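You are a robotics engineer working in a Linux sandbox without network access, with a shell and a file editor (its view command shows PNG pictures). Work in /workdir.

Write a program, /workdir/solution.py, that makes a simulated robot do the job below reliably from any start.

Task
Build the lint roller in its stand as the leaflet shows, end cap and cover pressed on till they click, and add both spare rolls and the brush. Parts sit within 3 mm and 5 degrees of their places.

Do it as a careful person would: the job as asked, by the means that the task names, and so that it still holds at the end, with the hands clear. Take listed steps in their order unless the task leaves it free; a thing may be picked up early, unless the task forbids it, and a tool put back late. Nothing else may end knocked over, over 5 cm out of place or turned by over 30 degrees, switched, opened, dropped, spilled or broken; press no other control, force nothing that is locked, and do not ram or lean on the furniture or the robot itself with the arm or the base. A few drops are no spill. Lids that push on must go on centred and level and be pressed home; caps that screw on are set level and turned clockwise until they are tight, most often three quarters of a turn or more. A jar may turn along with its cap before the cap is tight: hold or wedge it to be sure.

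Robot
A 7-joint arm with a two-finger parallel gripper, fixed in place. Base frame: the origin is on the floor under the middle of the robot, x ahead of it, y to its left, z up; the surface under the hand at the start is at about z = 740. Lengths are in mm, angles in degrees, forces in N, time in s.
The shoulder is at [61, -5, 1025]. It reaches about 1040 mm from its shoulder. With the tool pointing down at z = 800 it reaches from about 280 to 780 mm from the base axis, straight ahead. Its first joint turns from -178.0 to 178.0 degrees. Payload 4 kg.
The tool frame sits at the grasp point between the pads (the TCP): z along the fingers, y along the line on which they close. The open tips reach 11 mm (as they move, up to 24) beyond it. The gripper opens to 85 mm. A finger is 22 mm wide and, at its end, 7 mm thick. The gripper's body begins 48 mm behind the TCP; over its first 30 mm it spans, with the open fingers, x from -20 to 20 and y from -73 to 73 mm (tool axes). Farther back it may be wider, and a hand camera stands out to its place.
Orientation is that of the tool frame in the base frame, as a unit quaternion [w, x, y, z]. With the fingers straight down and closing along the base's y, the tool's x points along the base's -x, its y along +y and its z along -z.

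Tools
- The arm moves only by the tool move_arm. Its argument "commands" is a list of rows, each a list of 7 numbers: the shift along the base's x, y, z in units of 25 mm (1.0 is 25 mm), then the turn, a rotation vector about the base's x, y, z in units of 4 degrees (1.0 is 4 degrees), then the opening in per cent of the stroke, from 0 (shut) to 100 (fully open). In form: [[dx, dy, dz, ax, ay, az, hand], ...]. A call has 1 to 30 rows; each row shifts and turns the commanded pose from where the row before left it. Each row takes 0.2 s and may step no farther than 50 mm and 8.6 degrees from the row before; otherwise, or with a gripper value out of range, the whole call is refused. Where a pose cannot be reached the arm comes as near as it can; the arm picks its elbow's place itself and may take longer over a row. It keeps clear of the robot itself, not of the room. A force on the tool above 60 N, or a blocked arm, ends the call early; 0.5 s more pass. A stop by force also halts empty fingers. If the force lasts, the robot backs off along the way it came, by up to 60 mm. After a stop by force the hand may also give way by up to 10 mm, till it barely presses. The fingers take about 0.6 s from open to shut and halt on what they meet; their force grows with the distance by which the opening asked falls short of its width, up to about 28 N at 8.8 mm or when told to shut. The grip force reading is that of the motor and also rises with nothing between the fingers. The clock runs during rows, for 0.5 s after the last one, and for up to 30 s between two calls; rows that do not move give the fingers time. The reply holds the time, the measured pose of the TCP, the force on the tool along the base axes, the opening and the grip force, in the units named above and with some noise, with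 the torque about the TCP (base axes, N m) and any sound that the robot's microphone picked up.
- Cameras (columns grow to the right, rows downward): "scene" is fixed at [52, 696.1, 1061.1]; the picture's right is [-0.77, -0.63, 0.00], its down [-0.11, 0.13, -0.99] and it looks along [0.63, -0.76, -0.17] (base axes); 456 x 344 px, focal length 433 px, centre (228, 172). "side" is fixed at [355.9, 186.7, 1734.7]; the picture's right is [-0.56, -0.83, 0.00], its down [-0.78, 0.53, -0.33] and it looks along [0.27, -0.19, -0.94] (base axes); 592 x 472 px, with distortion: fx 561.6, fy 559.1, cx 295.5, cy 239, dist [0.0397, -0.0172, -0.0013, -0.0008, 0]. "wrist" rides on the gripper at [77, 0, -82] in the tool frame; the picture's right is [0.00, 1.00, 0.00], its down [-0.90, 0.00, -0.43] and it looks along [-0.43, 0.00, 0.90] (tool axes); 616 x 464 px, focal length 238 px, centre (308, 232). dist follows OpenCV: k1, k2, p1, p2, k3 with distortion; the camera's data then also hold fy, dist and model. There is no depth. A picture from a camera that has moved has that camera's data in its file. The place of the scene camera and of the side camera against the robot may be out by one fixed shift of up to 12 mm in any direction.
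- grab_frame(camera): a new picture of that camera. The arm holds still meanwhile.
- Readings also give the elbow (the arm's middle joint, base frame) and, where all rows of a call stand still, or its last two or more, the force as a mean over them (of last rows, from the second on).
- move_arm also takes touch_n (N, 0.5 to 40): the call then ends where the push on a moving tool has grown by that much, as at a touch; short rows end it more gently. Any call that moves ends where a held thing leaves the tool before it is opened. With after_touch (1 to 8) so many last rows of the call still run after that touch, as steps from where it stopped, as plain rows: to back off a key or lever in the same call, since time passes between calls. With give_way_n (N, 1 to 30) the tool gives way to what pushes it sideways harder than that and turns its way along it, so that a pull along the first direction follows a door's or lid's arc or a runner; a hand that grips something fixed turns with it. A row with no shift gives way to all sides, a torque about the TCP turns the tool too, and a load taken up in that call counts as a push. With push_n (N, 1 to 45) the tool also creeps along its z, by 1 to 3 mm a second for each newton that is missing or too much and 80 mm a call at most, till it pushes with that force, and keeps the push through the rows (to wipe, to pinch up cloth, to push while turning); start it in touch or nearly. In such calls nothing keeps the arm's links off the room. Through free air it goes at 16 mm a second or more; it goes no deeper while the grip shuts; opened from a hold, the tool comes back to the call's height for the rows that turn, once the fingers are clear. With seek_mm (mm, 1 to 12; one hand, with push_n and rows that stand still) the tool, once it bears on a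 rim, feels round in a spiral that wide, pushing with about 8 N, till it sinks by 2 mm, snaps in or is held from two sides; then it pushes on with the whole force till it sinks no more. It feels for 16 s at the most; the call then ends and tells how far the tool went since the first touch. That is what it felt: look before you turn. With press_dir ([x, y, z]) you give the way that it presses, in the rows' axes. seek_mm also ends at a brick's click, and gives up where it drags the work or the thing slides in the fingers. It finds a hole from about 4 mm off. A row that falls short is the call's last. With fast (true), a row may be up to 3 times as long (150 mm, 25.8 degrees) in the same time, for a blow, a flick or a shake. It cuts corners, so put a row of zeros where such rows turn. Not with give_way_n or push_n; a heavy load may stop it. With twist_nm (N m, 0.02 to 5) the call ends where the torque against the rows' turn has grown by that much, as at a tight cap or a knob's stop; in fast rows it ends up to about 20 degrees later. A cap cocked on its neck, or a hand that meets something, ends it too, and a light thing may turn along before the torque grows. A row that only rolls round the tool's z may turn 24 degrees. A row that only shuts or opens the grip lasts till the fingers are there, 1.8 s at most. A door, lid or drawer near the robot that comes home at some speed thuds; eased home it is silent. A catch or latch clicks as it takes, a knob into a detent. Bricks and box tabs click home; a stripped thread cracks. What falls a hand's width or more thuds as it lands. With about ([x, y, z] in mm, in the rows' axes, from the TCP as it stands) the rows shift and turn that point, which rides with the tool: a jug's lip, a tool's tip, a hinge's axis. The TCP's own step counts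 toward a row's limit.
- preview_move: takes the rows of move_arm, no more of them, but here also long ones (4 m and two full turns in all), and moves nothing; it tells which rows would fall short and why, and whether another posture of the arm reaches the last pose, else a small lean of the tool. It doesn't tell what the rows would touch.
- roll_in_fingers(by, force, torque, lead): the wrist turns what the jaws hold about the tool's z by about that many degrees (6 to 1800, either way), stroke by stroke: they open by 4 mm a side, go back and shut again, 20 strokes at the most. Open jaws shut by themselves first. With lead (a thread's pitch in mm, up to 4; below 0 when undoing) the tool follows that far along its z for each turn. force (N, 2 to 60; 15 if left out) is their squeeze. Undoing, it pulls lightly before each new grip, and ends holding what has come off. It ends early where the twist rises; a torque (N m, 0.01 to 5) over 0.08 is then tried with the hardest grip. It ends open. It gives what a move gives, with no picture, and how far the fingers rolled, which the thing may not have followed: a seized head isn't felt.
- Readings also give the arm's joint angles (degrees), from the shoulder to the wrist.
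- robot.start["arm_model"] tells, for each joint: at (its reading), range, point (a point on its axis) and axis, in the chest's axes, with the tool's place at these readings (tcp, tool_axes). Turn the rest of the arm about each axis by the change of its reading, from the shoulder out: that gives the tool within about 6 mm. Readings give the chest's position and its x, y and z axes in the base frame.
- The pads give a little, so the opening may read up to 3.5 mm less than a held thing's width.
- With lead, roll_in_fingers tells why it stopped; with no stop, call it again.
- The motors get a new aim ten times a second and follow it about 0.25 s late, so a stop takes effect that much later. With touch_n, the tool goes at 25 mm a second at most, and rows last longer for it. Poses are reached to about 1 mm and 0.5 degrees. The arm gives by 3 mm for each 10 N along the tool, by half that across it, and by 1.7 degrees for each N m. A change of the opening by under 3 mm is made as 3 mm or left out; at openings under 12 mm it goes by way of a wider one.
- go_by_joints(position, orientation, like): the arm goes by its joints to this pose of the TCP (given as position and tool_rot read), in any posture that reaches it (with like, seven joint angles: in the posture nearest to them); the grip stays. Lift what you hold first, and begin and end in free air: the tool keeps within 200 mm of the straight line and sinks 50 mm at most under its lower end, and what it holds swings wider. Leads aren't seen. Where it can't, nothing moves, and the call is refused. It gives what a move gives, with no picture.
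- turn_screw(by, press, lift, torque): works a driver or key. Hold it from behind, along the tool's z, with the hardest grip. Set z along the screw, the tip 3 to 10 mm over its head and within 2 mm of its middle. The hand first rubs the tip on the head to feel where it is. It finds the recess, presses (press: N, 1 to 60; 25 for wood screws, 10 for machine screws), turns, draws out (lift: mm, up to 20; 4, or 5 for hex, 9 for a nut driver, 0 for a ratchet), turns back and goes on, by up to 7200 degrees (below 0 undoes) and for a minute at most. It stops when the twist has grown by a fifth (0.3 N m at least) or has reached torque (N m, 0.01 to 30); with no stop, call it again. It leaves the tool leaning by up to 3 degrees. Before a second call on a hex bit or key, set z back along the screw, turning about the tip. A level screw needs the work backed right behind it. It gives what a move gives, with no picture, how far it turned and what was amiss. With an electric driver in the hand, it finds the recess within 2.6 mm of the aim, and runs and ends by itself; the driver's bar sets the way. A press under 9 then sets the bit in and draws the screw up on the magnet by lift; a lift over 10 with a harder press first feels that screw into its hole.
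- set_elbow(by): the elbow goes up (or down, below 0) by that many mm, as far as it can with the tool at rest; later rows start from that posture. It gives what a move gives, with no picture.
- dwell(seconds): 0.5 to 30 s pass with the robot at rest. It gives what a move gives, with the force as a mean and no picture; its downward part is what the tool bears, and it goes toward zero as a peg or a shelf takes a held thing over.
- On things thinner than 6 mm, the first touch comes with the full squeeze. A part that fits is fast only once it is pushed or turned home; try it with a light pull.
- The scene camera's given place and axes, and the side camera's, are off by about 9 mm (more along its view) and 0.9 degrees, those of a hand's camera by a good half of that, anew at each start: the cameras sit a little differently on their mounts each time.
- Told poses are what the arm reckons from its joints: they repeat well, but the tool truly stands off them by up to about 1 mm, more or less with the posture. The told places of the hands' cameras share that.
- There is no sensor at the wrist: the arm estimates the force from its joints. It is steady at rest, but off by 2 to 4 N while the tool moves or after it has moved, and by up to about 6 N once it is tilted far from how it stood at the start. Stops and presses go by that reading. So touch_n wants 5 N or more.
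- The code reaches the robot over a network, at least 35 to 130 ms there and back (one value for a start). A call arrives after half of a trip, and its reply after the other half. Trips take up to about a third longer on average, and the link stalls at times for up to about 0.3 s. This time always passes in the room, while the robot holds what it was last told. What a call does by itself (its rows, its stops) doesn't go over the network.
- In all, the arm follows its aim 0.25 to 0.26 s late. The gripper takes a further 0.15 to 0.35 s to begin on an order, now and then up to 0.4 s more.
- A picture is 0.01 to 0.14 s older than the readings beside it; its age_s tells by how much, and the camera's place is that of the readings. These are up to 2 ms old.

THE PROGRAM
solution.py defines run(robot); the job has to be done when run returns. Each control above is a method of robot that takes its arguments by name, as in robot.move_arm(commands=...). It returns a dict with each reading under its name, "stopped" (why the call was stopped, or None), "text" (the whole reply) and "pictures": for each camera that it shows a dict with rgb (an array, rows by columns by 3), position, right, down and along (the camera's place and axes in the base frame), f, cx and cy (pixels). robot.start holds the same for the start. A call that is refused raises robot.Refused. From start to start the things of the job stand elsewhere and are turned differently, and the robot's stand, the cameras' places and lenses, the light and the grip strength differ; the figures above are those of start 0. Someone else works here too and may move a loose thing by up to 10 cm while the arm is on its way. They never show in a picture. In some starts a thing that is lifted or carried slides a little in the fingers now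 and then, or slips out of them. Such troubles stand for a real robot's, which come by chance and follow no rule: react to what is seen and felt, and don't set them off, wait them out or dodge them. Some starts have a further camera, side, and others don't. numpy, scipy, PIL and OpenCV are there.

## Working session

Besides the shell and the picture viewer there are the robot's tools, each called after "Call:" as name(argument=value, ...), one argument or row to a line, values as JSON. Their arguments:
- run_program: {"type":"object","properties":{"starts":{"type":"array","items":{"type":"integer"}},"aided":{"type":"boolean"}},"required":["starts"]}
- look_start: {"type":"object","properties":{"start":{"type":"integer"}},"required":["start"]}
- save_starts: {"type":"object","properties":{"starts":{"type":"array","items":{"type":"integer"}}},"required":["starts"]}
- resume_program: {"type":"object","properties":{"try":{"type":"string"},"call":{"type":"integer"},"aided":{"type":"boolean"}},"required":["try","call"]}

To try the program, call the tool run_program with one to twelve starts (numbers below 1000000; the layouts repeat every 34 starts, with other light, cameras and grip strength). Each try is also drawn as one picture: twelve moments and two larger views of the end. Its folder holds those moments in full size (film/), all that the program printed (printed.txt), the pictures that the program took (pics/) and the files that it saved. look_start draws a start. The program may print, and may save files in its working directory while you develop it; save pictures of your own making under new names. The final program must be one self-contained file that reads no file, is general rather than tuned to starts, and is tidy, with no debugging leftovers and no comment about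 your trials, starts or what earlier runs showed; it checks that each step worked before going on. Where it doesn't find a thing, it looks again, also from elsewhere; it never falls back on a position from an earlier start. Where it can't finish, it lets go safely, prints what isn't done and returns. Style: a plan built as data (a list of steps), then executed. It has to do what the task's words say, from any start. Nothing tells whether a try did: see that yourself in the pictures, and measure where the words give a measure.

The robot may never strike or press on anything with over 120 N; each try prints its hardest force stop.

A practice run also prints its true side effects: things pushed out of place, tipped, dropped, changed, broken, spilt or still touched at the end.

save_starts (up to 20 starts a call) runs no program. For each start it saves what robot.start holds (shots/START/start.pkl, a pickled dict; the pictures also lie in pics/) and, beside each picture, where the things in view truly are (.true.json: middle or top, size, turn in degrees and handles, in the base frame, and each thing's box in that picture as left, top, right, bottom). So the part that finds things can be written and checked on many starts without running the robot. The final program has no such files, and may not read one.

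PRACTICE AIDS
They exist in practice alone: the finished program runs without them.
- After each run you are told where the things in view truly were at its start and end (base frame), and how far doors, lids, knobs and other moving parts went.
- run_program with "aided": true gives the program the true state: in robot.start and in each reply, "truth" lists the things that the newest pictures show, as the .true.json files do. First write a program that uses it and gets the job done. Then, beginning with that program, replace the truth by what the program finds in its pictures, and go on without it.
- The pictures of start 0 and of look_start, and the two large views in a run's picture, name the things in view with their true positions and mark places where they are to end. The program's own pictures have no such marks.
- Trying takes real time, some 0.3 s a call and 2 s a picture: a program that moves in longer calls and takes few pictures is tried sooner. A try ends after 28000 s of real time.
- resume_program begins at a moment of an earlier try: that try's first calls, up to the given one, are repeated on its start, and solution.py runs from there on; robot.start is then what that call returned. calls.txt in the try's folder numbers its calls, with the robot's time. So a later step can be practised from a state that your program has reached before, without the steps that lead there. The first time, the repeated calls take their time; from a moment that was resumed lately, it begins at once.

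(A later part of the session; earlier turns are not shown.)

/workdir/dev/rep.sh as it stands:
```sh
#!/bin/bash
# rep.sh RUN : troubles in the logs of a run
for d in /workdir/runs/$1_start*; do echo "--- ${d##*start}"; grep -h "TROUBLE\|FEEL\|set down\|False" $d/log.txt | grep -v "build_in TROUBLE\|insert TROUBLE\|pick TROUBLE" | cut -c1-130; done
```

Call:
run_program(
  starts=[46,47,48,49,50,51,52,53,54,55,56,57],
  aided=true,
)

```text
start 46: the program ran to its end; ended at 354 s after 265 calls; force stops 0; side effects: none; picture: runs/020_start46/film.png
truly, at the start (base frame, mm): roller stand middle [630.0, -157.0, 767.0], turned -88.0 degrees; roller handle middle [746.0, 135.0, 825.0], turned 62.0 degrees; spool middle [739.0, -165.0, 781.0], turned 178.0 degrees; sticky roll middle [517.0, -318.0, 780.0], turned 122.0 degrees; sticky roll middle [561.0, -427.0, 780.0], turned -54.0 degrees; sticky roll middle [675.0, -356.0, 780.0], turned -160.0 degrees; clothes brush middle [538.0, -48.0, 795.0], turned 75.0 degrees; end cap middle [481.0, 89.0, 748.0], turned 0.0 degrees; roller cover middle [586.0, 163.0, 767.0], turned 72.0 degrees; sock peg middle [527.0, 303.0, 779.0], turned -90.0 degrees; sock peg middle [583.0, 303.0, 779.0], turned -90.0 degrees; sock peg middle [527.0, 355.0, 779.0], turned -90.0 degrees; handle block middle [690.0, 50.0, 755.0], turned -90.0 degrees; airer post middle [700.0, 295.0, 847.0], turned -90.0 degrees; sock peg middle [583.0, 355.0, 779.0], turned -90.0 degrees; peg block middle [555.0, 355.0, 758.0], turned -90.0 degrees
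truly, at the end (base frame, mm): roller stand middle [630.0, -157.0, 767.0], turned -88.0 degrees; roller handle middle [627.0, -62.0, 839.0], turned 30.0 degrees; spool middle [626.0, -62.0, 873.0], turned 170.0 degrees; sticky roll middle [629.0, -135.0, 794.0], turned 65.0 degrees; sticky roll middle [626.0, -62.0, 872.0], turned -11.0 degrees; sticky roll middle [631.0, -200.0, 794.0], turned 170.0 degrees; clothes brush middle [634.0, -261.0, 809.0], turned -87.0 degrees; end cap middle [626.0, -62.0, 923.0], turned -28.0 degrees; roller cover middle [626.0, -62.0, 885.0], turned -103.0 degrees; leaflet middle [885.0, -166.0, 873.0], turned -90.0 degrees; handle block middle [690.0, 50.0, 755.0], turned -90.0 degrees
The lint roller is built.

start 47: the program ran to its end; ended at 374 s after 271 calls; force stops 0; side effects: none; picture: runs/020_start47/film.png
truly, at the start (base frame, mm): roller stand middle [765.0, -127.0, 767.0], turned -85.0 degrees; roller handle middle [722.0, 85.0, 825.0], turned 38.0 degrees; spool middle [640.0, 140.0, 781.0], turned 40.0 degrees; sticky roll middle [639.0, -231.0, 780.0], turned 98.0 degrees; sticky roll middle [616.0, -106.0, 780.0], turned 174.0 degrees; sticky roll middle [694.0, -324.0, 780.0], turned 98.0 degrees; clothes brush middle [602.0, 74.0, 795.0], turned -86.0 degrees; end cap middle [644.0, -8.0, 748.0], turned 73.0 degrees; roller cover middle [781.0, 212.0, 767.0], turned 140.0 degrees; sock peg middle [627.0, 353.0, 779.0], turned -90.0 degrees; sock peg middle [627.0, 405.0, 779.0], turned -90.0 degrees; sock peg middle [627.0, 457.0, 779.0], turned -90.0 degrees; sock peg middle [683.0, 353.0, 779.0], turned -90.0 degrees; peg block middle [655.0, 405.0, 758.0], turned -90.0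 degrees; sock peg middle [683.0, 405.0, 779.0], turned -90.0 degrees; sock peg middle [683.0, 457.0, 779.0], turned -90.0 degrees
truly, at the end (base frame, mm): roller stand middle [762.0, -128.0, 767.0], turned -86.0 degrees; roller handle middle [757.0, -33.0, 839.0], turned 25.0 degrees; spool middle [757.0, -33.0, 873.0], turned 17.0 degrees; sticky roll middle [761.0, -106.0, 794.0], turned 78.0 degrees; sticky roll middle [766.0, -171.0, 794.0], turned 140.0 degrees; sticky roll middle [756.0, -34.0, 872.0], turned 138.0 degrees; clothes brush middle [768.0, -232.0, 809.0], turned -87.0 degrees; end cap middle [757.0, -33.0, 923.0], turned 31.0 degrees; roller cover middle [757.0, -33.0, 885.0], turned -114.0 degrees; leaflet middle [966.0, -157.0, 873.0], turned -90.0 degrees; handle block middle [790.0, 100.0, 755.0], turned -90.0 degrees
The lint roller is built.

start 48: the program ran to its end; ended at 332 s after 255 calls; force stops 0; side effects: none; picture: runs/020_start48/film.png
truly, at the start (base frame, mm): roller stand middle [678.0, 253.0, 767.0], turned -113.0 degrees; roller handle middle [606.0, 609.0, 825.0], turned 31.0 degrees; spool middle [504.0, 442.0, 781.0], turned -107.0 degrees; sticky roll middle [514.0, 172.0, 780.0], turned -131.0 degrees; sticky roll middle [622.0, 9.0, 780.0], turned 61.0 degrees; sticky roll middle [529.0, 67.0, 780.0], turned -148.0 degrees; clothes brush middle [745.0, 55.0, 795.0], turned -99.0 degrees; end cap middle [464.0, 288.0, 748.0], turned 31.0 degrees; roller cover middle [534.0, 297.0, 767.0], turned 95.0 degrees; handle block middle [690.0, 500.0, 755.0], turned -90.0 degrees; leaflet middle [885.0, 294.0, 873.0], turned -91.0 degrees
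truly, at the end (base frame, mm): roller stand middle [678.0, 253.0, 767.0], turned -113.0 degrees; roller handle middle [714.0, 341.0, 839.0], turned 9.0 degrees; spool middle [715.0, 341.0, 873.0], turned -125.0 degrees; sticky roll middle [661.0, 214.0, 794.0], turned -125.0 degrees; sticky roll middle [714.0, 341.0, 872.0], turned 113.0 degrees; sticky roll middle [686.0, 273.0, 794.0], turned -156.0 degrees; clothes brush middle [638.0, 156.0, 809.0], turned -113.0 degrees; end cap middle [714.0, 341.0, 923.0], turned 68.0 degrees; roller cover middle [714.0, 341.0, 885.0], turned -98.0 degrees; leaflet middle [885.0, 294.0, 873.0], turned -91.0 degrees; handle block middle [690.0, 500.0, 755.0], turned -90.0 degrees
The lint roller is built.

start 49: the program ran to its end; ended at 513 s after 382 calls; force stops 0; side effects: none; picture: runs/020_start49/film.png
truly, at the start (base frame, mm): roller stand middle [639.0, 6.0, 767.0], turned 89.0 degrees; roller handle middle [525.0, 292.0, 825.0], turned 69.0 degrees; spool middle [622.0, 198.0, 781.0], turned 170.0 degrees; sticky roll middle [533.0, -54.0, 780.0], turned 0.0 degrees; sticky roll middle [501.0, -186.0, 780.0], turned 131.0 degrees; sticky roll middle [735.0, -236.0, 780.0], turned 175.0 degrees; clothes brush middle [718.0, -31.0, 795.0], turned 11.0 degrees; end cap middle [532.0, 20.0, 748.0], turned -49.0 degrees; roller cover middle [737.0, 119.0, 767.0], turned 61.0 degrees; handle block middle [690.0, 200.0, 755.0], turned -90.0 degrees; sock peg middle [527.0, 453.0, 779.0], turned -90.0 degrees; sock peg middle [583.0, 453.0, 779.0], turned -90.0 degrees; airer post middle [700.0, 445.0, 847.0], turned -90.0 degrees; sock peg middle [527.0, 505.0, 779.0], turned -90.0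 degrees; sock peg middle [583.0, 505.0, 779.0], turned -90.0 degrees; post block middle [700.0, 445.0, 760.0], turned -90.0 degrees
truly, at the end (base frame, mm): roller stand middle [639.0, 6.0, 767.0], turned 89.0 degrees; roller handle middle [638.0, -89.0, 839.0], turned 21.0 degrees; spool middle [638.0, -88.0, 873.0], turned 155.0 degrees; sticky roll middle [638.0, -16.0, 794.0], turned 25.0 degrees; sticky roll middle [638.0, -88.0, 872.0], turned 124.0 degrees; sticky roll middle [639.0, 50.0, 794.0], turned -75.0 degrees; clothes brush middle [639.0, 111.0, 809.0], turned 89.0 degrees; end cap middle [638.0, -89.0, 923.0], turned -127.0 degrees; roller cover middle [638.0, -89.0, 885.0], turned 135.0 degrees; handle block middle [688.0, 200.0, 755.0], turned -92.0 degrees; leaflet middle [887.0, -10.0, 873.0], turned -90.0 degrees; airer post middle [700.0, 445.0, 847.0], turned -90.0 degrees; sock peg middle [583.0, 453.0, 779.0], turned -90.0 degrees; post block middle [700.0, 445.0, 760.0], turned -90.0 degrees; sock peg middle [527.0, 453.0, 779.0], turned -90.0 degrees; sock peg middle [583.0, 505.0, 779.0], turned -90.0 degrees
spare roll onto the first peg: the roll does not go in
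The lint roller is built.

start 50: the program ran to its end; ended at 366 s after 263 calls; force stops 0; side effects: none; picture: runs/020_start50/film.png
truly, at the start (base frame, mm): roller stand middle [600.0, 140.0, 767.0], turned -90.0 degrees; roller handle middle [592.0, 510.0, 825.0], turned -90.0 degrees; spool middle [513.0, 297.0, 781.0], turned 58.0 degrees; sticky roll middle [513.0, -125.0, 780.0], turned 135.0 degrees; sticky roll middle [800.0, -142.0, 780.0], turned -19.0 degrees; sticky roll middle [687.0, 9.0, 780.0], turned -67.0 degrees; clothes brush middle [429.0, 172.0, 795.0], turned -122.0 degrees; end cap middle [494.0, 417.0, 748.0], turned 162.0 degrees; roller cover middle [510.0, 87.0, 767.0], turned -103.0 degrees; sock peg middle [477.0, 603.0, 779.0], turned -90.0 degrees
truly, at the end (base frame, mm): roller stand middle [600.0, 140.0, 767.0], turned -90.0 degrees; roller handle middle [600.0, 235.0, 839.0], turned -106.0 degrees; spool middle [600.0, 235.0, 873.0], turned 47.0 degrees; sticky roll middle [600.0, 162.0, 794.0], turned 60.0 degrees; sticky roll middle [600.0, 97.0, 794.0], turned 45.0 degrees; sticky roll middle [600.0, 235.0, 872.0], turned -45.0 degrees; clothes brush middle [600.0, 36.0, 809.0], turned -89.0 degrees; end cap middle [600.0, 235.0, 923.0], turned 146.0 degrees; roller cover middle [600.0, 235.0, 885.0], turned -139.0 degrees; leaflet middle [841.0, 134.0, 873.0], turned -89.0 degrees; handle block middle [640.0, 350.0, 755.0], turned -90.0 degrees
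The lint roller is built.

start 51: the program ran to its end; ended at 409 s after 281 calls; force stops 0; side effects: none; picture: runs/020_start51/film.png
truly, at the start (base frame, mm): roller stand middle [625.0, -109.0, 767.0], turned -88.0 degrees; roller handle middle [626.0, 237.0, 825.0], turned -77.0 degrees; spool middle [541.0, -56.0, 781.0], turned 118.0 degrees; sticky roll middle [729.0, -321.0, 780.0], turned 33.0 degrees; sticky roll middle [600.0, -350.0, 780.0], turned -132.0 degrees; sticky roll middle [518.0, -204.0, 780.0], turned 28.0 degrees; clothes brush middle [497.0, -385.0, 795.0], turned -129.0 degrees; end cap middle [745.0, -143.0, 748.0], turned -54.0 degrees; roller cover middle [536.0, 105.0, 767.0], turned -117.0 degrees; sock peg middle [527.0, 353.0, 779.0], turned -90.0 degrees; handle block middle [690.0, 100.0, 755.0], turned -90.0 degrees; sock peg middle [583.0, 353.0, 779.0], turned -90.0 degrees; sock peg middle [527.0, 405.0, 779.0], turned -90.0 degrees
truly, at the end (base frame, mm): roller stand middle [624.0, -109.0, 767.0], turned -88.0 degrees; roller handle middle [622.0, -14.0, 839.0], turned -106.0 degrees; spool middle [622.0, -14.0, 873.0], turned 140.0 degrees; sticky roll middle [626.0, -151.0, 794.0], turned -28.0 degrees; sticky roll middle [624.0, -87.0, 794.0], turned -104.0 degrees; sticky roll middle [621.0, -14.0, 872.0], turned 50.0 degrees; clothes brush middle [628.0, -213.0, 809.0], turned -87.0 degrees; end cap middle [622.0, -14.0, 923.0], turned -37.0 degrees; roller cover middle [622.0, -14.0, 885.0], turned 151.0 degrees; leaflet middle [893.0, -105.0, 873.0], turned -92.0 degrees; handle block middle [690.0, 100.0, 755.0], turned -90.0 degrees
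The lint roller is built.

start 52: the program ran to its end; ended at 420 s after 317 calls; force stops 0; side effects: none; picture: runs/020_start52/film.png
truly, at the start (base frame, mm): roller stand middle [512.0, 517.0, 767.0], turned 120.0 degrees; roller handle middle [246.0, 625.0, 825.0], turned 33.0 degrees; spool middle [373.0, 369.0, 781.0], turned -111.0 degrees; sticky roll middle [515.0, 289.0, 780.0], turned 1.0 degrees; sticky roll middle [672.0, 288.0, 780.0], turned -4.0 degrees; sticky roll middle [687.0, 390.0, 780.0], turned -147.0 degrees; clothes brush middle [309.0, 551.0, 795.0], turned 161.0 degrees; end cap middle [411.0, 422.0, 748.0], turned 58.0 degrees; roller cover middle [402.0, 837.0, 767.0], turned 6.0 degrees; sock peg middle [88.0, 728.0, 779.0], turned -45.0 degrees; sock peg middle [51.0, 765.0, 779.0], turned -45.0 degrees; sock peg middle [127.0, 768.0, 779.0], turned -45.0 degrees; sock peg middle [91.0, 805.0, 779.0], turned -45.0 degrees; peg block middle [71.0, 785.0, 758.0], turned -45.0 degrees; sock peg middle [14.0, 802.0, 779.0], turned -45.0 degrees; sock peg middle [54.0, 841.0, 779.0], turned -45.0 degrees
truly, at the end (base frame, mm): roller stand middle [512.0, 517.0, 767.0], turned 120.0 degrees; roller handle middle [560.0, 435.0, 839.0], turned 6.0 degrees; spool middle [560.0, 435.0, 873.0], turned -109.0 degrees; sticky roll middle [515.0, 289.0, 780.0], turned 1.0 degrees; sticky roll middle [560.0, 435.0, 872.0], turned 10.0 degrees; sticky roll middle [687.0, 390.0, 780.0], turned -147.0 degrees; clothes brush middle [309.0, 551.0, 795.0], turned 161.0 degrees; end cap middle [560.0, 435.0, 923.0], turned 43.0 degrees; roller cover middle [392.0, 870.0, 767.0], turned 117.0 degrees
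cover pressed over the roll: the part slipped out of the fingers
cover pressed over the roll: the cover cannot be taken where it is
cover pressed over the roll: the cover cannot be taken where it is
cover pressed over the roll: the cover cannot be taken where it is
cover pressed over the roll: the cover cannot be taken where it is
cover pressed over the roll: the cover cannot be taken where it is
cover pressed over the roll: the cover cannot be taken where it is
Not done: cover pressed over the roll; spare roll onto the first peg; spare roll onto the second peg; brush head down into the slot

start 53: the program ran to its end; ended at 363 s after 265 calls; force stops 0; side effects: none; picture: runs/020_start53/film.png
truly, at the start (base frame, mm): roller stand middle [627.0, -56.0, 767.0], turned -84.0 degrees; roller handle middle [787.0, 239.0, 825.0], turned -13.0 degrees; spool middle [512.0, -41.0, 781.0], turned 38.0 degrees; sticky roll middle [727.0, -168.0, 780.0], turned 167.0 degrees; sticky roll middle [524.0, -285.0, 780.0], turned 154.0 degrees; sticky roll middle [657.0, -251.0, 780.0], turned 155.0 degrees; clothes brush middle [733.0, -306.0, 795.0], turned 85.0 degrees; end cap middle [571.0, 148.0, 748.0], turned -132.0 degrees; roller cover middle [653.0, 271.0, 767.0], turned 24.0 degrees
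truly, at the end (base frame, mm): roller stand middle [627.0, -56.0, 767.0], turned -84.0 degrees; roller handle middle [618.0, 38.0, 839.0], turned -27.0 degrees; spool middle [618.0, 38.0, 873.0], turned 41.0 degrees; sticky roll middle [631.0, -99.0, 794.0], turned -173.0 degrees; sticky roll middle [618.0, 39.0, 872.0], turned -170.0 degrees; sticky roll middle [625.0, -34.0, 794.0], turned -139.0 degrees; clothes brush middle [637.0, -160.0, 809.0], turned 96.0 degrees; end cap middle [618.0, 38.0, 923.0], turned -141.0 degrees; roller cover middle [618.0, 38.0, 885.0], turned 140.0 degrees; leaflet middle [874.0, -75.0, 873.0], turned -92.0 degrees; handle block middle [690.0, 150.0, 755.0], turned -90.0 degrees
The lint roller is built.

start 54: the program ran to its end; ended at 424 s after 318 calls; force stops 0; side effects: none; picture: runs/020_start54/film.png
truly, at the start (base frame, mm): roller stand middle [614.0, -58.0, 767.0], turned -91.0 degrees; roller handle middle [684.0, 207.0, 825.0], turned 40.0 degrees; spool middle [516.0, 19.0, 781.0], turned -155.0 degrees; sticky roll middle [506.0, -59.0, 780.0], turned -3.0 degrees; sticky roll middle [630.0, -301.0, 780.0], turned -67.0 degrees; sticky roll middle [744.0, -325.0, 780.0], turned -140.0 degrees; clothes brush middle [467.0, -289.0, 795.0], turned 106.0 degrees; end cap middle [468.0, 92.0, 748.0], turned -78.0 degrees; roller cover middle [521.0, 240.0, 767.0], turned -77.0 degrees
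truly, at the end (base frame, mm): roller stand middle [614.0, -58.0, 767.0], turned -91.0 degrees; roller handle middle [615.0, 37.0, 839.0], turned 24.0 degrees; spool middle [615.0, 37.0, 873.0], turned -104.0 degrees; sticky roll middle [614.0, -36.0, 794.0], turned -45.0 degrees; sticky roll middle [615.0, 38.0, 872.0], turned -44.0 degrees; sticky roll middle [613.0, -86.0, 822.0], turned -74.0 degrees; clothes brush middle [612.0, -162.0, 809.0], turned 89.0 degrees; end cap middle [615.0, 37.0, 923.0], turned -109.0 degrees; roller cover middle [615.0, 37.0, 885.0], turned 101.0 degrees; leaflet middle [809.0, -65.0, 873.0], turned -91.0 degrees; handle block middle [647.0, 160.0, 755.0], turned -94.0 degrees
roll onto the spool: the part slipped out of the fingers
The lint roller is built.

start 55: the program ran to its end; ended at 420 s after 306 calls; force stops 0; side effects: none; picture: runs/020_start55/film.png
truly, at the start (base frame, mm): roller stand middle [600.0, -73.0, 767.0], turned -86.0 degrees; roller handle middle [498.0, 21.0, 825.0], turned 79.0 degrees; spool middle [595.0, 217.0, 781.0], turned 179.0 degrees; sticky roll middle [488.0, -154.0, 780.0], turned 90.0 degrees; sticky roll middle [756.0, -333.0, 780.0], turned -95.0 degrees; sticky roll middle [697.0, -187.0, 780.0], turned 15.0 degrees; clothes brush middle [508.0, -249.0, 795.0], turned 20.0 degrees; end cap middle [442.0, -72.0, 748.0], turned -6.0 degrees; roller cover middle [693.0, 263.0, 767.0], turned 67.0 degrees; handle block middle [640.0, 150.0, 755.0], turned -90.0 degrees; airer post middle [650.0, 395.0, 847.0], turned -90.0 degrees; sock peg middle [533.0, 403.0, 779.0], turned -90.0 degrees; sock peg middle [477.0, 403.0, 779.0], turned -90.0 degrees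; post block middle [650.0, 395.0, 760.0], turned -90.0 degrees; sock peg middle [533.0, 455.0, 779.0], turned -90.0 degrees; sock peg middle [477.0, 455.0, 779.0], turned -90.0 degrees
truly, at the end (base frame, mm): roller stand middle [601.0, -73.0, 767.0], turned -86.0 degrees; roller handle middle [594.0, 22.0, 839.0], turned 82.0 degrees; spool middle [594.0, 23.0, 873.0], turned 125.0 degrees; sticky roll middle [599.0, -50.0, 794.0], turned 66.0 degrees; sticky roll middle [604.0, -116.0, 794.0], turned 4.0 degrees; sticky roll middle [594.0, 22.0, 872.0], turned 34.0 degrees; clothes brush middle [608.0, -177.0, 809.0], turned 94.0 degrees; end cap middle [594.0, 22.0, 923.0], turned 12.0 degrees; roller cover middle [594.0, 22.0, 885.0], turned 140.0 degrees; leaflet middle [837.0, -60.0, 873.0], turned -90.0 degrees; handle block middle [640.0, 150.0, 755.0], turned -90.0 degrees
spare roll onto the first peg: the roll is not where it was
The lint roller is built.

start 56: the program ran to its end; ended at 367 s after 268 calls; force stops 0; side effects: none; picture: runs/020_start56/film.png
truly, at the start (base frame, mm): roller stand middle [700.0, 40.0, 767.0], turned -90.0 degrees; roller handle middle [767.0, 389.0, 825.0], turned 124.0 degrees; spool middle [594.0, -33.0, 781.0], turned 118.0 degrees; sticky roll middle [662.0, -207.0, 780.0], turned -139.0 degrees; sticky roll middle [540.0, -128.0, 780.0], turned -158.0 degrees; sticky roll middle [752.0, -233.0, 780.0], turned -121.0 degrees; clothes brush middle [648.0, 227.0, 795.0], turned 43.0 degrees; end cap middle [783.0, 73.0, 748.0], turned -171.0 degrees; roller cover middle [603.0, 357.0, 767.0], turned -171.0 degrees
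truly, at the end (base frame, mm): roller stand middle [700.0, 40.0, 767.0], turned -90.0 degrees; roller handle middle [700.0, 135.0, 839.0], turned 94.0 degrees; spool middle [700.0, 135.0, 873.0], turned 131.0 degrees; sticky roll middle [700.0, 135.0, 872.0], turned -109.0 degrees; sticky roll middle [700.0, 62.0, 794.0], turned -172.0 degrees; sticky roll middle [700.0, -3.0, 794.0], turned 179.0 degrees; clothes brush middle [700.0, -64.0, 809.0], turned 89.0 degrees; end cap middle [700.0, 135.0, 923.0], turned -156.0 degrees; roller cover middle [700.0, 135.0, 885.0], turned -165.0 degrees; leaflet middle [929.0, 47.0, 873.0], turned -93.0 degrees; handle block middle [740.0, 250.0, 755.0], turned -90.0 degrees
The lint roller is built.

start 57: the program ran to its end; ended at 408 s after 299 calls; force stops 0; side effects: none; picture: runs/020_start57/film.png
truly, at the start (base frame, mm): roller stand middle [621.0, -53.0, 767.0], turned -177.0 degrees; roller handle middle [641.0, 236.0, 825.0], turned 109.0 degrees; spool middle [681.0, 72.0, 781.0], turned 36.0 degrees; sticky roll middle [592.0, -279.0, 780.0], turned 28.0 degrees; sticky roll middle [670.0, -338.0, 780.0], turned 139.0 degrees; sticky roll middle [584.0, -152.0, 780.0], turned -166.0 degrees; clothes brush middle [499.0, -147.0, 795.0], turned -14.0 degrees; end cap middle [532.0, 237.0, 748.0], turned 13.0 degrees; roller cover middle [562.0, 90.0, 767.0], turned -54.0 degrees; sock peg middle [527.0, 403.0, 779.0], turned -90.0 degrees; sock peg middle [583.0, 403.0, 779.0], turned -90.0 degrees; sock peg middle [527.0, 455.0, 779.0], turned -90.0 degrees; airer post middle [700.0, 395.0, 847.0], turned -90.0 degrees; sock peg middle [583.0, 455.0, 779.0], turned -90.0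 degrees; peg block middle [555.0, 455.0, 758.0], turned -90.0 degrees; sock peg middle [527.0, 507.0, 779.0], turned -90.0 degrees
truly, at the end (base frame, mm): roller stand middle [621.0, -53.0, 767.0], turned -177.0 degrees; roller handle middle [716.0, -48.0, 839.0], turned 68.0 degrees; spool middle [716.0, -48.0, 873.0], turned 48.0 degrees; sticky roll middle [643.0, -52.0, 794.0], turned 61.0 degrees; sticky roll middle [715.0, -48.0, 872.0], turned 169.0 degrees; sticky roll middle [579.0, -55.0, 794.0], turned -167.0 degrees; clothes brush middle [517.0, -59.0, 809.0], turned 3.0 degrees; end cap middle [716.0, -48.0, 923.0], turned -14.0 degrees; roller cover middle [716.0, -48.0, 885.0], turned -43.0 degrees; handle block middle [690.0, 150.0, 755.0], turned -90.0 degrees; leaflet middle [895.0, -52.0, 873.0], turned -89.0 degrees
cover pressed over the roll: the cover is not where it was
The lint roller is built.
```

```bash
cd /workdir/dev; ./rep.sh 020; echo; grep -v "  measure" ../runs/020_start54/log.txt | cut -c1-200 | sed -n '14,100p'
```

```text
--- 46
--- 47
209   FEEL [ -0.3   0.4 -50.7] [ 0.53 -0.1  -0.1 ] stopped in row 3: it sank and bears again, or is held from two sides; the comma
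235   FEEL [ -0.4  -0.3 -42.3] [ 0.28 -0.4   0.25] stopped in row 3: it sank and bears again, or is held from two sides; the comma
265   FEEL [ -8.4  -0.8 -21.8] [-0.04 -0.93 -1.52] 
--- 48
--- 49
163 set down
230 slid roll False [ 0.21 -0.4  33.98] [-0.17 -0.01  0.37] F [0.1 0.2 5.5]  clicks 2 [12. 47. -5. 81. 40. 60. 66.]
238 slid roll False [ 0.93 -0.46 30.55] [-0.1  -0.35 -0.27] F [-1.3 -0.4  5.8]  clicks 2 [12. 47. -4. 81. 41. 60. 65.]
246   FEEL [-0.7  1.2 -7.8] [ 0.11 -0.22  0.07] stopped in row 3: it sank and bears again, or is held from two sides; the commande
247 slid roll False [ 0.5   0.45 26.54] [0.07 0.   0.27] F [0.3 0.4 1.4] stopped in row 3: it sank and bears again, or is h clicks
256 set down
306   FEEL [-0.2  0.7 -6.2] [-0.02  0.15 -0.04] stopped in row 3: it sank and bears again, or is held from two sides; the commande
307 slid roll False [ 0.31  0.37 28.57] [-0.57 -0.16 -0.02] F [-0.2  1.1  0.5] stopped in row 3: it sank and bears again, or is h 
314   FEEL [-1.   2.4 -6.9] [ 0.08 -0.02  0.18] stopped in row 3: it sank and bears again, or is held from two sides; the commande
315 slid roll False [-0.54  2.95 27.76] [-0.    0.09  0.11] F [-0.4  2.4  0.6] stopped in row 3: it sank and bears again, or is h 
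--- 50
--- 51
100 slid roll False [ 1.98 -0.56 60.27] [ 0.32 -0.47  0.18] F [ 0.2  0.5 -2. ] stopped in row 9: the force on the tool changed by 
109 slid roll False [ 4.36 -0.91 55.69] [ 0.12 -0.8   0.13] F [0.5 0.4 2.7] stopped in row 5: the force on the tool changed by cli
251   FEEL [  0.2   0.3 -49. ] [1.95 0.08 0.49] stopped in row 3: it sank and bears again, or is held from two sides; the commande
--- 52
309 == step 4 False 213s
--- 53
--- 54
101 slide_in TROUBLE the part slipped out of the fingers
241 slid roll False [-0.05  0.38 32.31] [ 0.25 -0.24 -0.07] F [0.5 1.5 3.9]  clicks 2 [-17.  50.   5.  74. -34.  71. -55.]
274 slid roll False [ 0.27  0.24 30.32] [-0.03 -0.18  0.03] F [0.7 1.5 6.8]  clicks 2 [-43.  60. -42.  66.   6.  71. 104.]
281 slid roll False [ 0.33 -0.14 33.83] [ 0.12 -0.11  0.19] F [1.3 2.4 0.9] stopped in row 5: the force on the tool changed by cli
--- 55
192 measure TROUBLE the roll is not where it was
270 slid roll False [ 0.39 -0.06 32.97] [-0.02 -0.13 -0.34] F [-0.5  0.1 -0.2] stopped in row 5: the force on the tool changed by 
--- 56
--- 57
148 measure TROUBLE the cover is not where it was
294   FEEL [  1.6   1.4 -22.5] [-0.18  0.22  2.17] stopped in row 3: it sank and bears again, or is held from two sides; the comma

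 67 picked spool cost 6 tilt 10 op 30.0 [ 20.  28.  18. 106.  -1.  41. -49.]
 70   load spool [0. 0. 0.] [0. 0. 0.]  -> m 0.00 0.00 0.80 est-true [ 1.22 -0.08 -1.19] tilt 0/0.4
 70   build [0.32 0.06 0.01] [-0.   -0.   -0.01] m 0.79 0.98 0.88 tip [ 0.01 -0.09  0.01] off [-0.01  0.22 -0.18] m 0.84 0.98 0.99
 75   load spool [0. 0. 0.] [0. 0. 0.]  -> m 0.00 0.00 0.82 est-true [ 1.19 -0.3  -0.53] tilt 0/0.4
 75   build [-0.08  0.27  0.  ] [-0.    0.    0.06] m 0.79 0.98 0.87 tip [ 0.22  0.04 -0.  ] off [ 0.22  0.64 -0.18] m 0.70 0.99 0.97
 76 slid spool True [ 0.34 -0.44  0.1 ] [0.09 0.2  0.38] F [-0.4  0.7  2.2]  clicks 0 [ 5. 34.  2. 87. -1. 49. -3.]
 79   build [0.1  0.05 0.01] [-0.   -0.   -0.08] m 0.80 0.99 0.91 tip [-0.47  0.36  0.01] off [-0.07 -0.06 -0.18] m 0.32 0.76 0.87
 79   confirm spool True m 0.86 0.98 0.82 est-true [ 0.45  0.22 -0.86] tilt 0/0.0
 79   build [-0.    0.    0.01] [-0. -0.  0.] m 0.80 0.99 0.91 tip [ 0.38 -0.33  0.  ] off [ 0.26  0.33 -0.18] m 0.32 0.76 0.94
 79 == step 1 True 35s
 92 picked roll cost 2 tilt 10 op 42.5 [-26.  47.   3.  68.  -2.  56.  -1.]
 95   load roll [-0.36 -0.   -0.21] [ 0.   -0.07  0.  ]  -> m 0.00 0.00 0.89 est-true [ 0.2  -0.35 -1.09] tilt 1/0.4
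 95   build [-0.27  0.28  0.  ] [-0.   -0.   -0.06] m 0.79 0.99 0.85 tip [-0.55  0.15  0.  ] off [ 0.39 -0.05 -0.18] m 0.21 0.81 0.95
100   load roll [0. 0. 0.] [ 0. -0.  0.]  -> m 0.00 0.00 0.83 est-true [ 0.79  0.06 -0.43] tilt 1/0.3
100   build [ 0.37 -0.45  0.  ] [-0.    0.    0.06] m 0.79 0.99 0.88 tip [ 0.14 -0.14  0.  ] off [ 0.09 -0.18 -0.18] m 0.21 0.79 0.96
101 slide_in TROUBLE the part slipped out of the fingers
101 insert TROUBLE the part slipped out of the fingers
101 build_in TROUBLE the part slipped out of the fingers
135   build [-0.47  0.37  0.02] [-0.   -0.    0.04] m 5.02 0.99 0.83 tip [-0.35  0.59  0.02] off [-0.13  0.01 -0.18] m 2.38 0.51 0.75
135   open end evidence 0.0935
135   confirm roll True m 4.22 0.95 0.86 est-true [ 0.05  0.47 -0.83] tilt 0/0.0
135 survey 15 level 739.5 3 stan(614,-58,0) leaf(789,-73,29) roll(745,-326,0) roll(507,-59,0) brus(468,-289,0) cap(468,92,0) cove(521,241,90)
135 == step 2 True 80s
148 picked cap cost 18 tilt 0 op 38.1 [  9.  31.  -5. 109.   4.  41.  14.]
152   load cap [-0.77 -0.   -0.89] [ 0.    1.38 -0.  ]  -> m 0.00 0.00 0.95 est-true [ 0.99 -0.32  0.03] tilt 0/1.4
152   build [ 0.21 -0.28  0.  ] [-0.    0.    0.01] m 0.83 0.98 0.87 tip [ 0.16 -0.47  0.  ] off [ 0.06 -0.02 -0.18] m 0.12 0.66 0.87
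157   load cap [0. 0. 0.] [0. 0. 0.]  -> m 0.00 0.00 0.92 est-true [ 1.12 -0.36 -0.03] tilt 1/0.3
157   build [-0.07 -0.24 -0.  ] [-0.    0.    0.12] m 0.84 0.97 0.79 tip [-0.84 -0.31 -0.01] off [ 0.14 -0.58 -0.18] m 0.14 0.60 0.83
158 slid cap True [ 0.71 -0.28  1.65] [-0.19 -0.55 -0.02] F [1.6 2.4 5.9]  clicks 0 [ 5. 39.  3. 69. -2. 73. -3.]
161   build [ 0.49  0.7  -0.  ] [-0.    0.   -0.06] m 0.81 0.99 0.85 tip [ 0.31  0.53 -0.  ] off [ 0.32 -0.87 -0.18] m 0.09 0.38 1.00
161   confirm cap True m 1.00 1.00 0.66 est-true [-0.32  0.23 -1.78] tilt 0/0.4
161   build [-0.    0.02  0.  ] [-0.  0.  0.] m 0.81 0.99 0.85 tip [ 0.68 -0.02  0.  ] off [ 0.35 -0.17 -0.18] m 0.09 0.37 0.97
176   build [-0.09 -0.55 -0.  ] [-0.   -0.   -0.09] m 0.80 0.99 0.82 tip [ 0.85 -0.36 -0.  ] off [ 0.15  0.62 -0.18] m 0.09 0.24 0.97
176 pressed cap
176 == step 3 True 51s
190 picked cover cost 19 tilt 30 op 54.4 [-18.  52. -44.  92.   4.  45.  87.]
194   load cover [ 0.82 -0.01 -0.99] [ 0.    1.17 -0.  ]  -> m 0.91 0.29 0.65 est-true [-0.16  0.94 -2.26] tilt 0/1.5
194   build [-2.79  3.52 -0.01] [ 0.  -0.  -0.1] m 0.19 0.98 0.84 tip [-2.59  3.16 -0.01] off [ 0.5   0.65 -0.18] m 0.00 0.00 0.00
199   load cover [0. 0. 0.] [0. 0. 0.]  -> m 0.89 0.27 0.62 est-true [-0.71  0.55 -2.27] tilt 1/0.4
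199   build [ 0.8   0.29 -0.  ] [ 0.   -0.   -0.27] m 0.22 0.97 0.79 tip [-0.02  0.74 -0.  ] off [ 0.06 -0.61 -0.18] m 0.02 0.87 0.40
201 slid cover True [1.74 0.2  0.79] [-0.02 -0.11 -0.2 ] F [-0.8  4.2  6.2]  clicks 1 [36. 54.  8. 78. 52. 79. 48.]
204   build [-0.41 -0.43 -0.  ] [-0.  -0.   0.3] m 0.34 0.98 0.79 tip [-0.25 -0.48 -0.  ] off [ 0.11  0.05 -0.18] m 0.33 0.85 0.46
204   confirm cover True m 0.65 0.14 0.74 est-true [-1.66  3.31 -1.7 ] tilt 0/0.1
204   build [ 0.02 -0.1  -0.  ] [ 0.   -0.   -0.01] m 0.35 0.98 0.78 tip [ 0.33 -0.4  -0.01] off [ 0.41  0.35 -0.18] m 0.33 0.83 0.53
220   build [ 2.22 -2.67  0.  ] [-0.    0.    0.09] m 0.80 0.99 0.86 tip [ 2.7 -2.2 -0. ] off [-0.07  0.97 -0.18] m 0.09 0.00 0.92
220 pressed cover
220 == step 4 True 65s
233 picked roll cost 5 tilt 30 op 42.2 [-16.  48.   3.  73. -15.  87. -22.]
236   load roll [0. 0. 0.] [0. 0. 0.]  -> m 0.00 0.00 0.52 est-true [ 0.1  -1.84 -0.72] tilt 0/0.1
236   build [-1.03 -2.22 -0.01] [ 0.   -0.   -0.02] m 0.48 1.00 0.75 tip [-1.5  -2.97 -0.01] off [ 0.69  0.47 -0.18] m 0.00 0.00 0.00
241   load roll [-2.07  0.02 -4.09] [-0.   -0.38  0.  ]  -> m 0.00 0.00 0.78 est-true [-0.07 -2.54 -0.61] tilt 0/0.7
241   build [ 0.39  0.13 -0.03] [ 0.   -0.    0.03] m 0.43 1.00 0.83 tip [ 0.11  0.15 -0.03] off [ 0.67  0.25 -0.18] m 0.00 0.00 0.00
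241 slid roll False [-0.05  0.38 32.31] [ 0.25 -0.24 -0.07] F [0.5 1.5 3.9]  clicks 2 [-17.  50.   5.  74. -34.  71. -55.]
243   load roll [-0.32  0.01  0.02] [-0.   -0.11  0.  ]  -> m 0.00 0.00 0.77 est-true [-0.32 -1.9  -0.11] tilt 0/0.5
243   build [-0.17 -0.18 -0.  ] [ 0.   -0.   -0.06] m 0.49 1.00 0.80 tip [ 0.23 -0.7  -0.01] off [ 1.18  0.56 -0.18] m 0.00 0.00 0.00
246   load roll [-0.09  0.02 -0.09] [-0.    0.89  0.  ]  -> m 0.00 0.00 0.71 est-true [ 0.02 -2.19 -1.71] tilt 0/0.8
246   build [-0.16  0.01 -0.03] [0.   0.   0.01] m 0.41 1.00 0.80 tip [-0.15 -0.52 -0.03] off [ 1.71  0.61 -0.19] m 0.00 0.00 0.00
247 slid roll True [-0.11  0.32 -2.65] [-0.03  0.01 -0.06] F [2.1 1.8 1.4]  clicks 2 [-17.  53.   5.  75. -34.  67. -53.]
250   build [-0.    0.54 -0.01] [-0.   -0.   -0.02] m 0.44 0.99 0.93 tip [-0.44  1.42  0.  ] off [ 0.83  0.13 -0.18] m 0.25 0.58 0.91
250   confirm roll True m 0.89 0.99 0.86 est-true [-0.27 -1.12 -0.74] tilt 0/0.0
250   build [-0.    0.   -0.01] [-0. -0.  0.] m 0.44 0.99 0.94 tip [-0.08  0.54 -0.  ] off [ 0.29  0.04 -0.18] m 0.23 0.59 0.89
250 == step 5 True 46s
264 picked roll cost 26 tilt 30 op 42.2 [-44.  65. -28.  40.  -2.  64.  66.]
268   load roll [-1.98 -0.01 -1.24] [ 0.   -1.37  0.  ]  -> m 0.00 0.00 0.62 est-true [ 0.06 -0.62 -1.99] tilt 1/1.5
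268   build [-0.12  1.71  0.04] [-0.   -0.    0.03] m 0.53 0.85 0.83 tip [0.13 2.33 0.04] off [-0.33  0.33 -0.18] m 0.27 0.20 0.67
274   load roll [ 3.84 -0.   -5.82] [ 0.   -1.29  0.  ]  -> m 0.00 0.00 0.72 est-true [0.17 0.36 0.24] tilt 2/1.3
274   build [-0.2   0.06  0.03] [-0.    0.   -0.07] m 0.57 0.65 0.81 tip [-0.11  0.67  0.03] off [-0.94  0.29 -0.18] m 0.31 0.34 0.71
274 slid roll False [ 0.27  0.24 30.32] [-0.03 -0.18  0.03] F [0.7 1.5 6.8]  clicks 2 [-43.  60. -42.  66.   6.  71. 104.]
276   load roll [-0.94  0.01 -0.99] [-0.   -1.53  0.  ]  -> m 0.00 0.00 0.68 est-true [ 0.09 -0.34 -0.34] tilt 2/2.6
276   build [ 0.32 -0.28  0.02] [ 0.   -0.    0.01] m 0.62 0.88 0.81 tip [ 0.68 -0.16  0.01] off [-1.07  0.67 -0.18] m 0.27 0.29 0.74
281   load roll [ 1.12 -0.01 -1.03] [0.   0.37 0.  ]  -> m 0.00 0.00 0.57 est-true [-0.05  0.29 -1.82] tilt 0/0.5
281   build [-0.16  0.11  0.04] [0.   0.   0.03] m 0.54 0.63 0.82 tip [-0.44  0.26  0.04] off [-1.21  0.45 -0.18] m 0.32 0.46 0.72
281 slid roll False [ 0.33 -0.14 33.83] [ 0.12 -0.11  0.19] F [1.3 2.4 0.9] stopped in row 5: the force on the tool changed by clicks 2 [-44.  62. -42.  64.   4.  73. 106.]
283   load roll [ 0.04 -0.02 -1.34] [ 0.   -0.75  0.  ]  -> m 0.00 0.00 0.64 est-true [-0.27 -0.3  -1.9 ] tilt 1/0.3
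283   build [ 0.09 -0.03  0.02] [-0.    0.    0.01] m 0.57 0.87 0.82 tip [ 0.24 -0.04  0.02] off [-1.21  0.61 -0.18] m 0.31 0.38 0.82
289   load roll [-0.31 -0.01 -1.19] [-0.   -1.31 -0.  ]  -> m 0.00 0.00 0.62 est-true [ 0.09  0.08 -2.31] tilt 1/1.2
289   build [-0.05  0.08  0.02] [0.   0.   0.02] m 0.53 0.62 0.84 tip [-0.04 -0.02  0.02] off [-1.11  0.66 -0.18] m 0.32 0.49 0.75
290 slid roll True [ 0.22  0.81 -2.5 ] [ 0.31 -0.06  0.25] F [-0.6  3.3  5.7]  clicks 2 [-44.  66. -42.  65.   5.  70. 107.]
293   build [0.26 0.11 0.02] [-0.    0.    0.01] m 0.79 0.76 0.75 tip [ 0.07 -0.34  0.02] off [-0.66  0.48 -0.18] m 0.31 0.36 0.81
293   confirm roll True m 1.00 0.96 0.24 est-true [  0.21 -14.36 -28.55] tilt 22/0.0
293   build [-0.   -0.    0.02] [-0.  0.  0.] m 0.79 0.76 0.76 tip [-0.01 -0.13  0.02] off [-0.53  0.48 -0.18] m 0.31 0.36 0.80
293 == step 6 True 73s
306 picked brush cost 7 tilt 10 op 21.8 [-60.  44. -40.  78.  20.  74. 127.]
309   load brush [0. 0. 0.] [0. 0. 0.]  -> m 0.00 0.00 0.77 est-true [-0.48  0.24 -1.46] tilt 1/0.2
309   build [-0.34  0.14  0.04] [-0.    0.   -0.07] m 0.60 0.62 0.78 tip [-0.23  0.14  0.04] off [-0.53  0.48 -0.18] m 0.00 0.00 0.00
314   load brush [0. 0. 0.] [0. 0. 0.]  -> m 0.00 0.00 0.71 est-true [-0.35  0.72 -0.98] tilt 0/0.3
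314   build [-0.14  0.19  0.02] [-0.    0.    0.06] m 0.53 0.55 0.78 tip [-0.25  0.19  0.02] off [-0.53  0.48 -0.18] m 0.00 0.00 0.00
```

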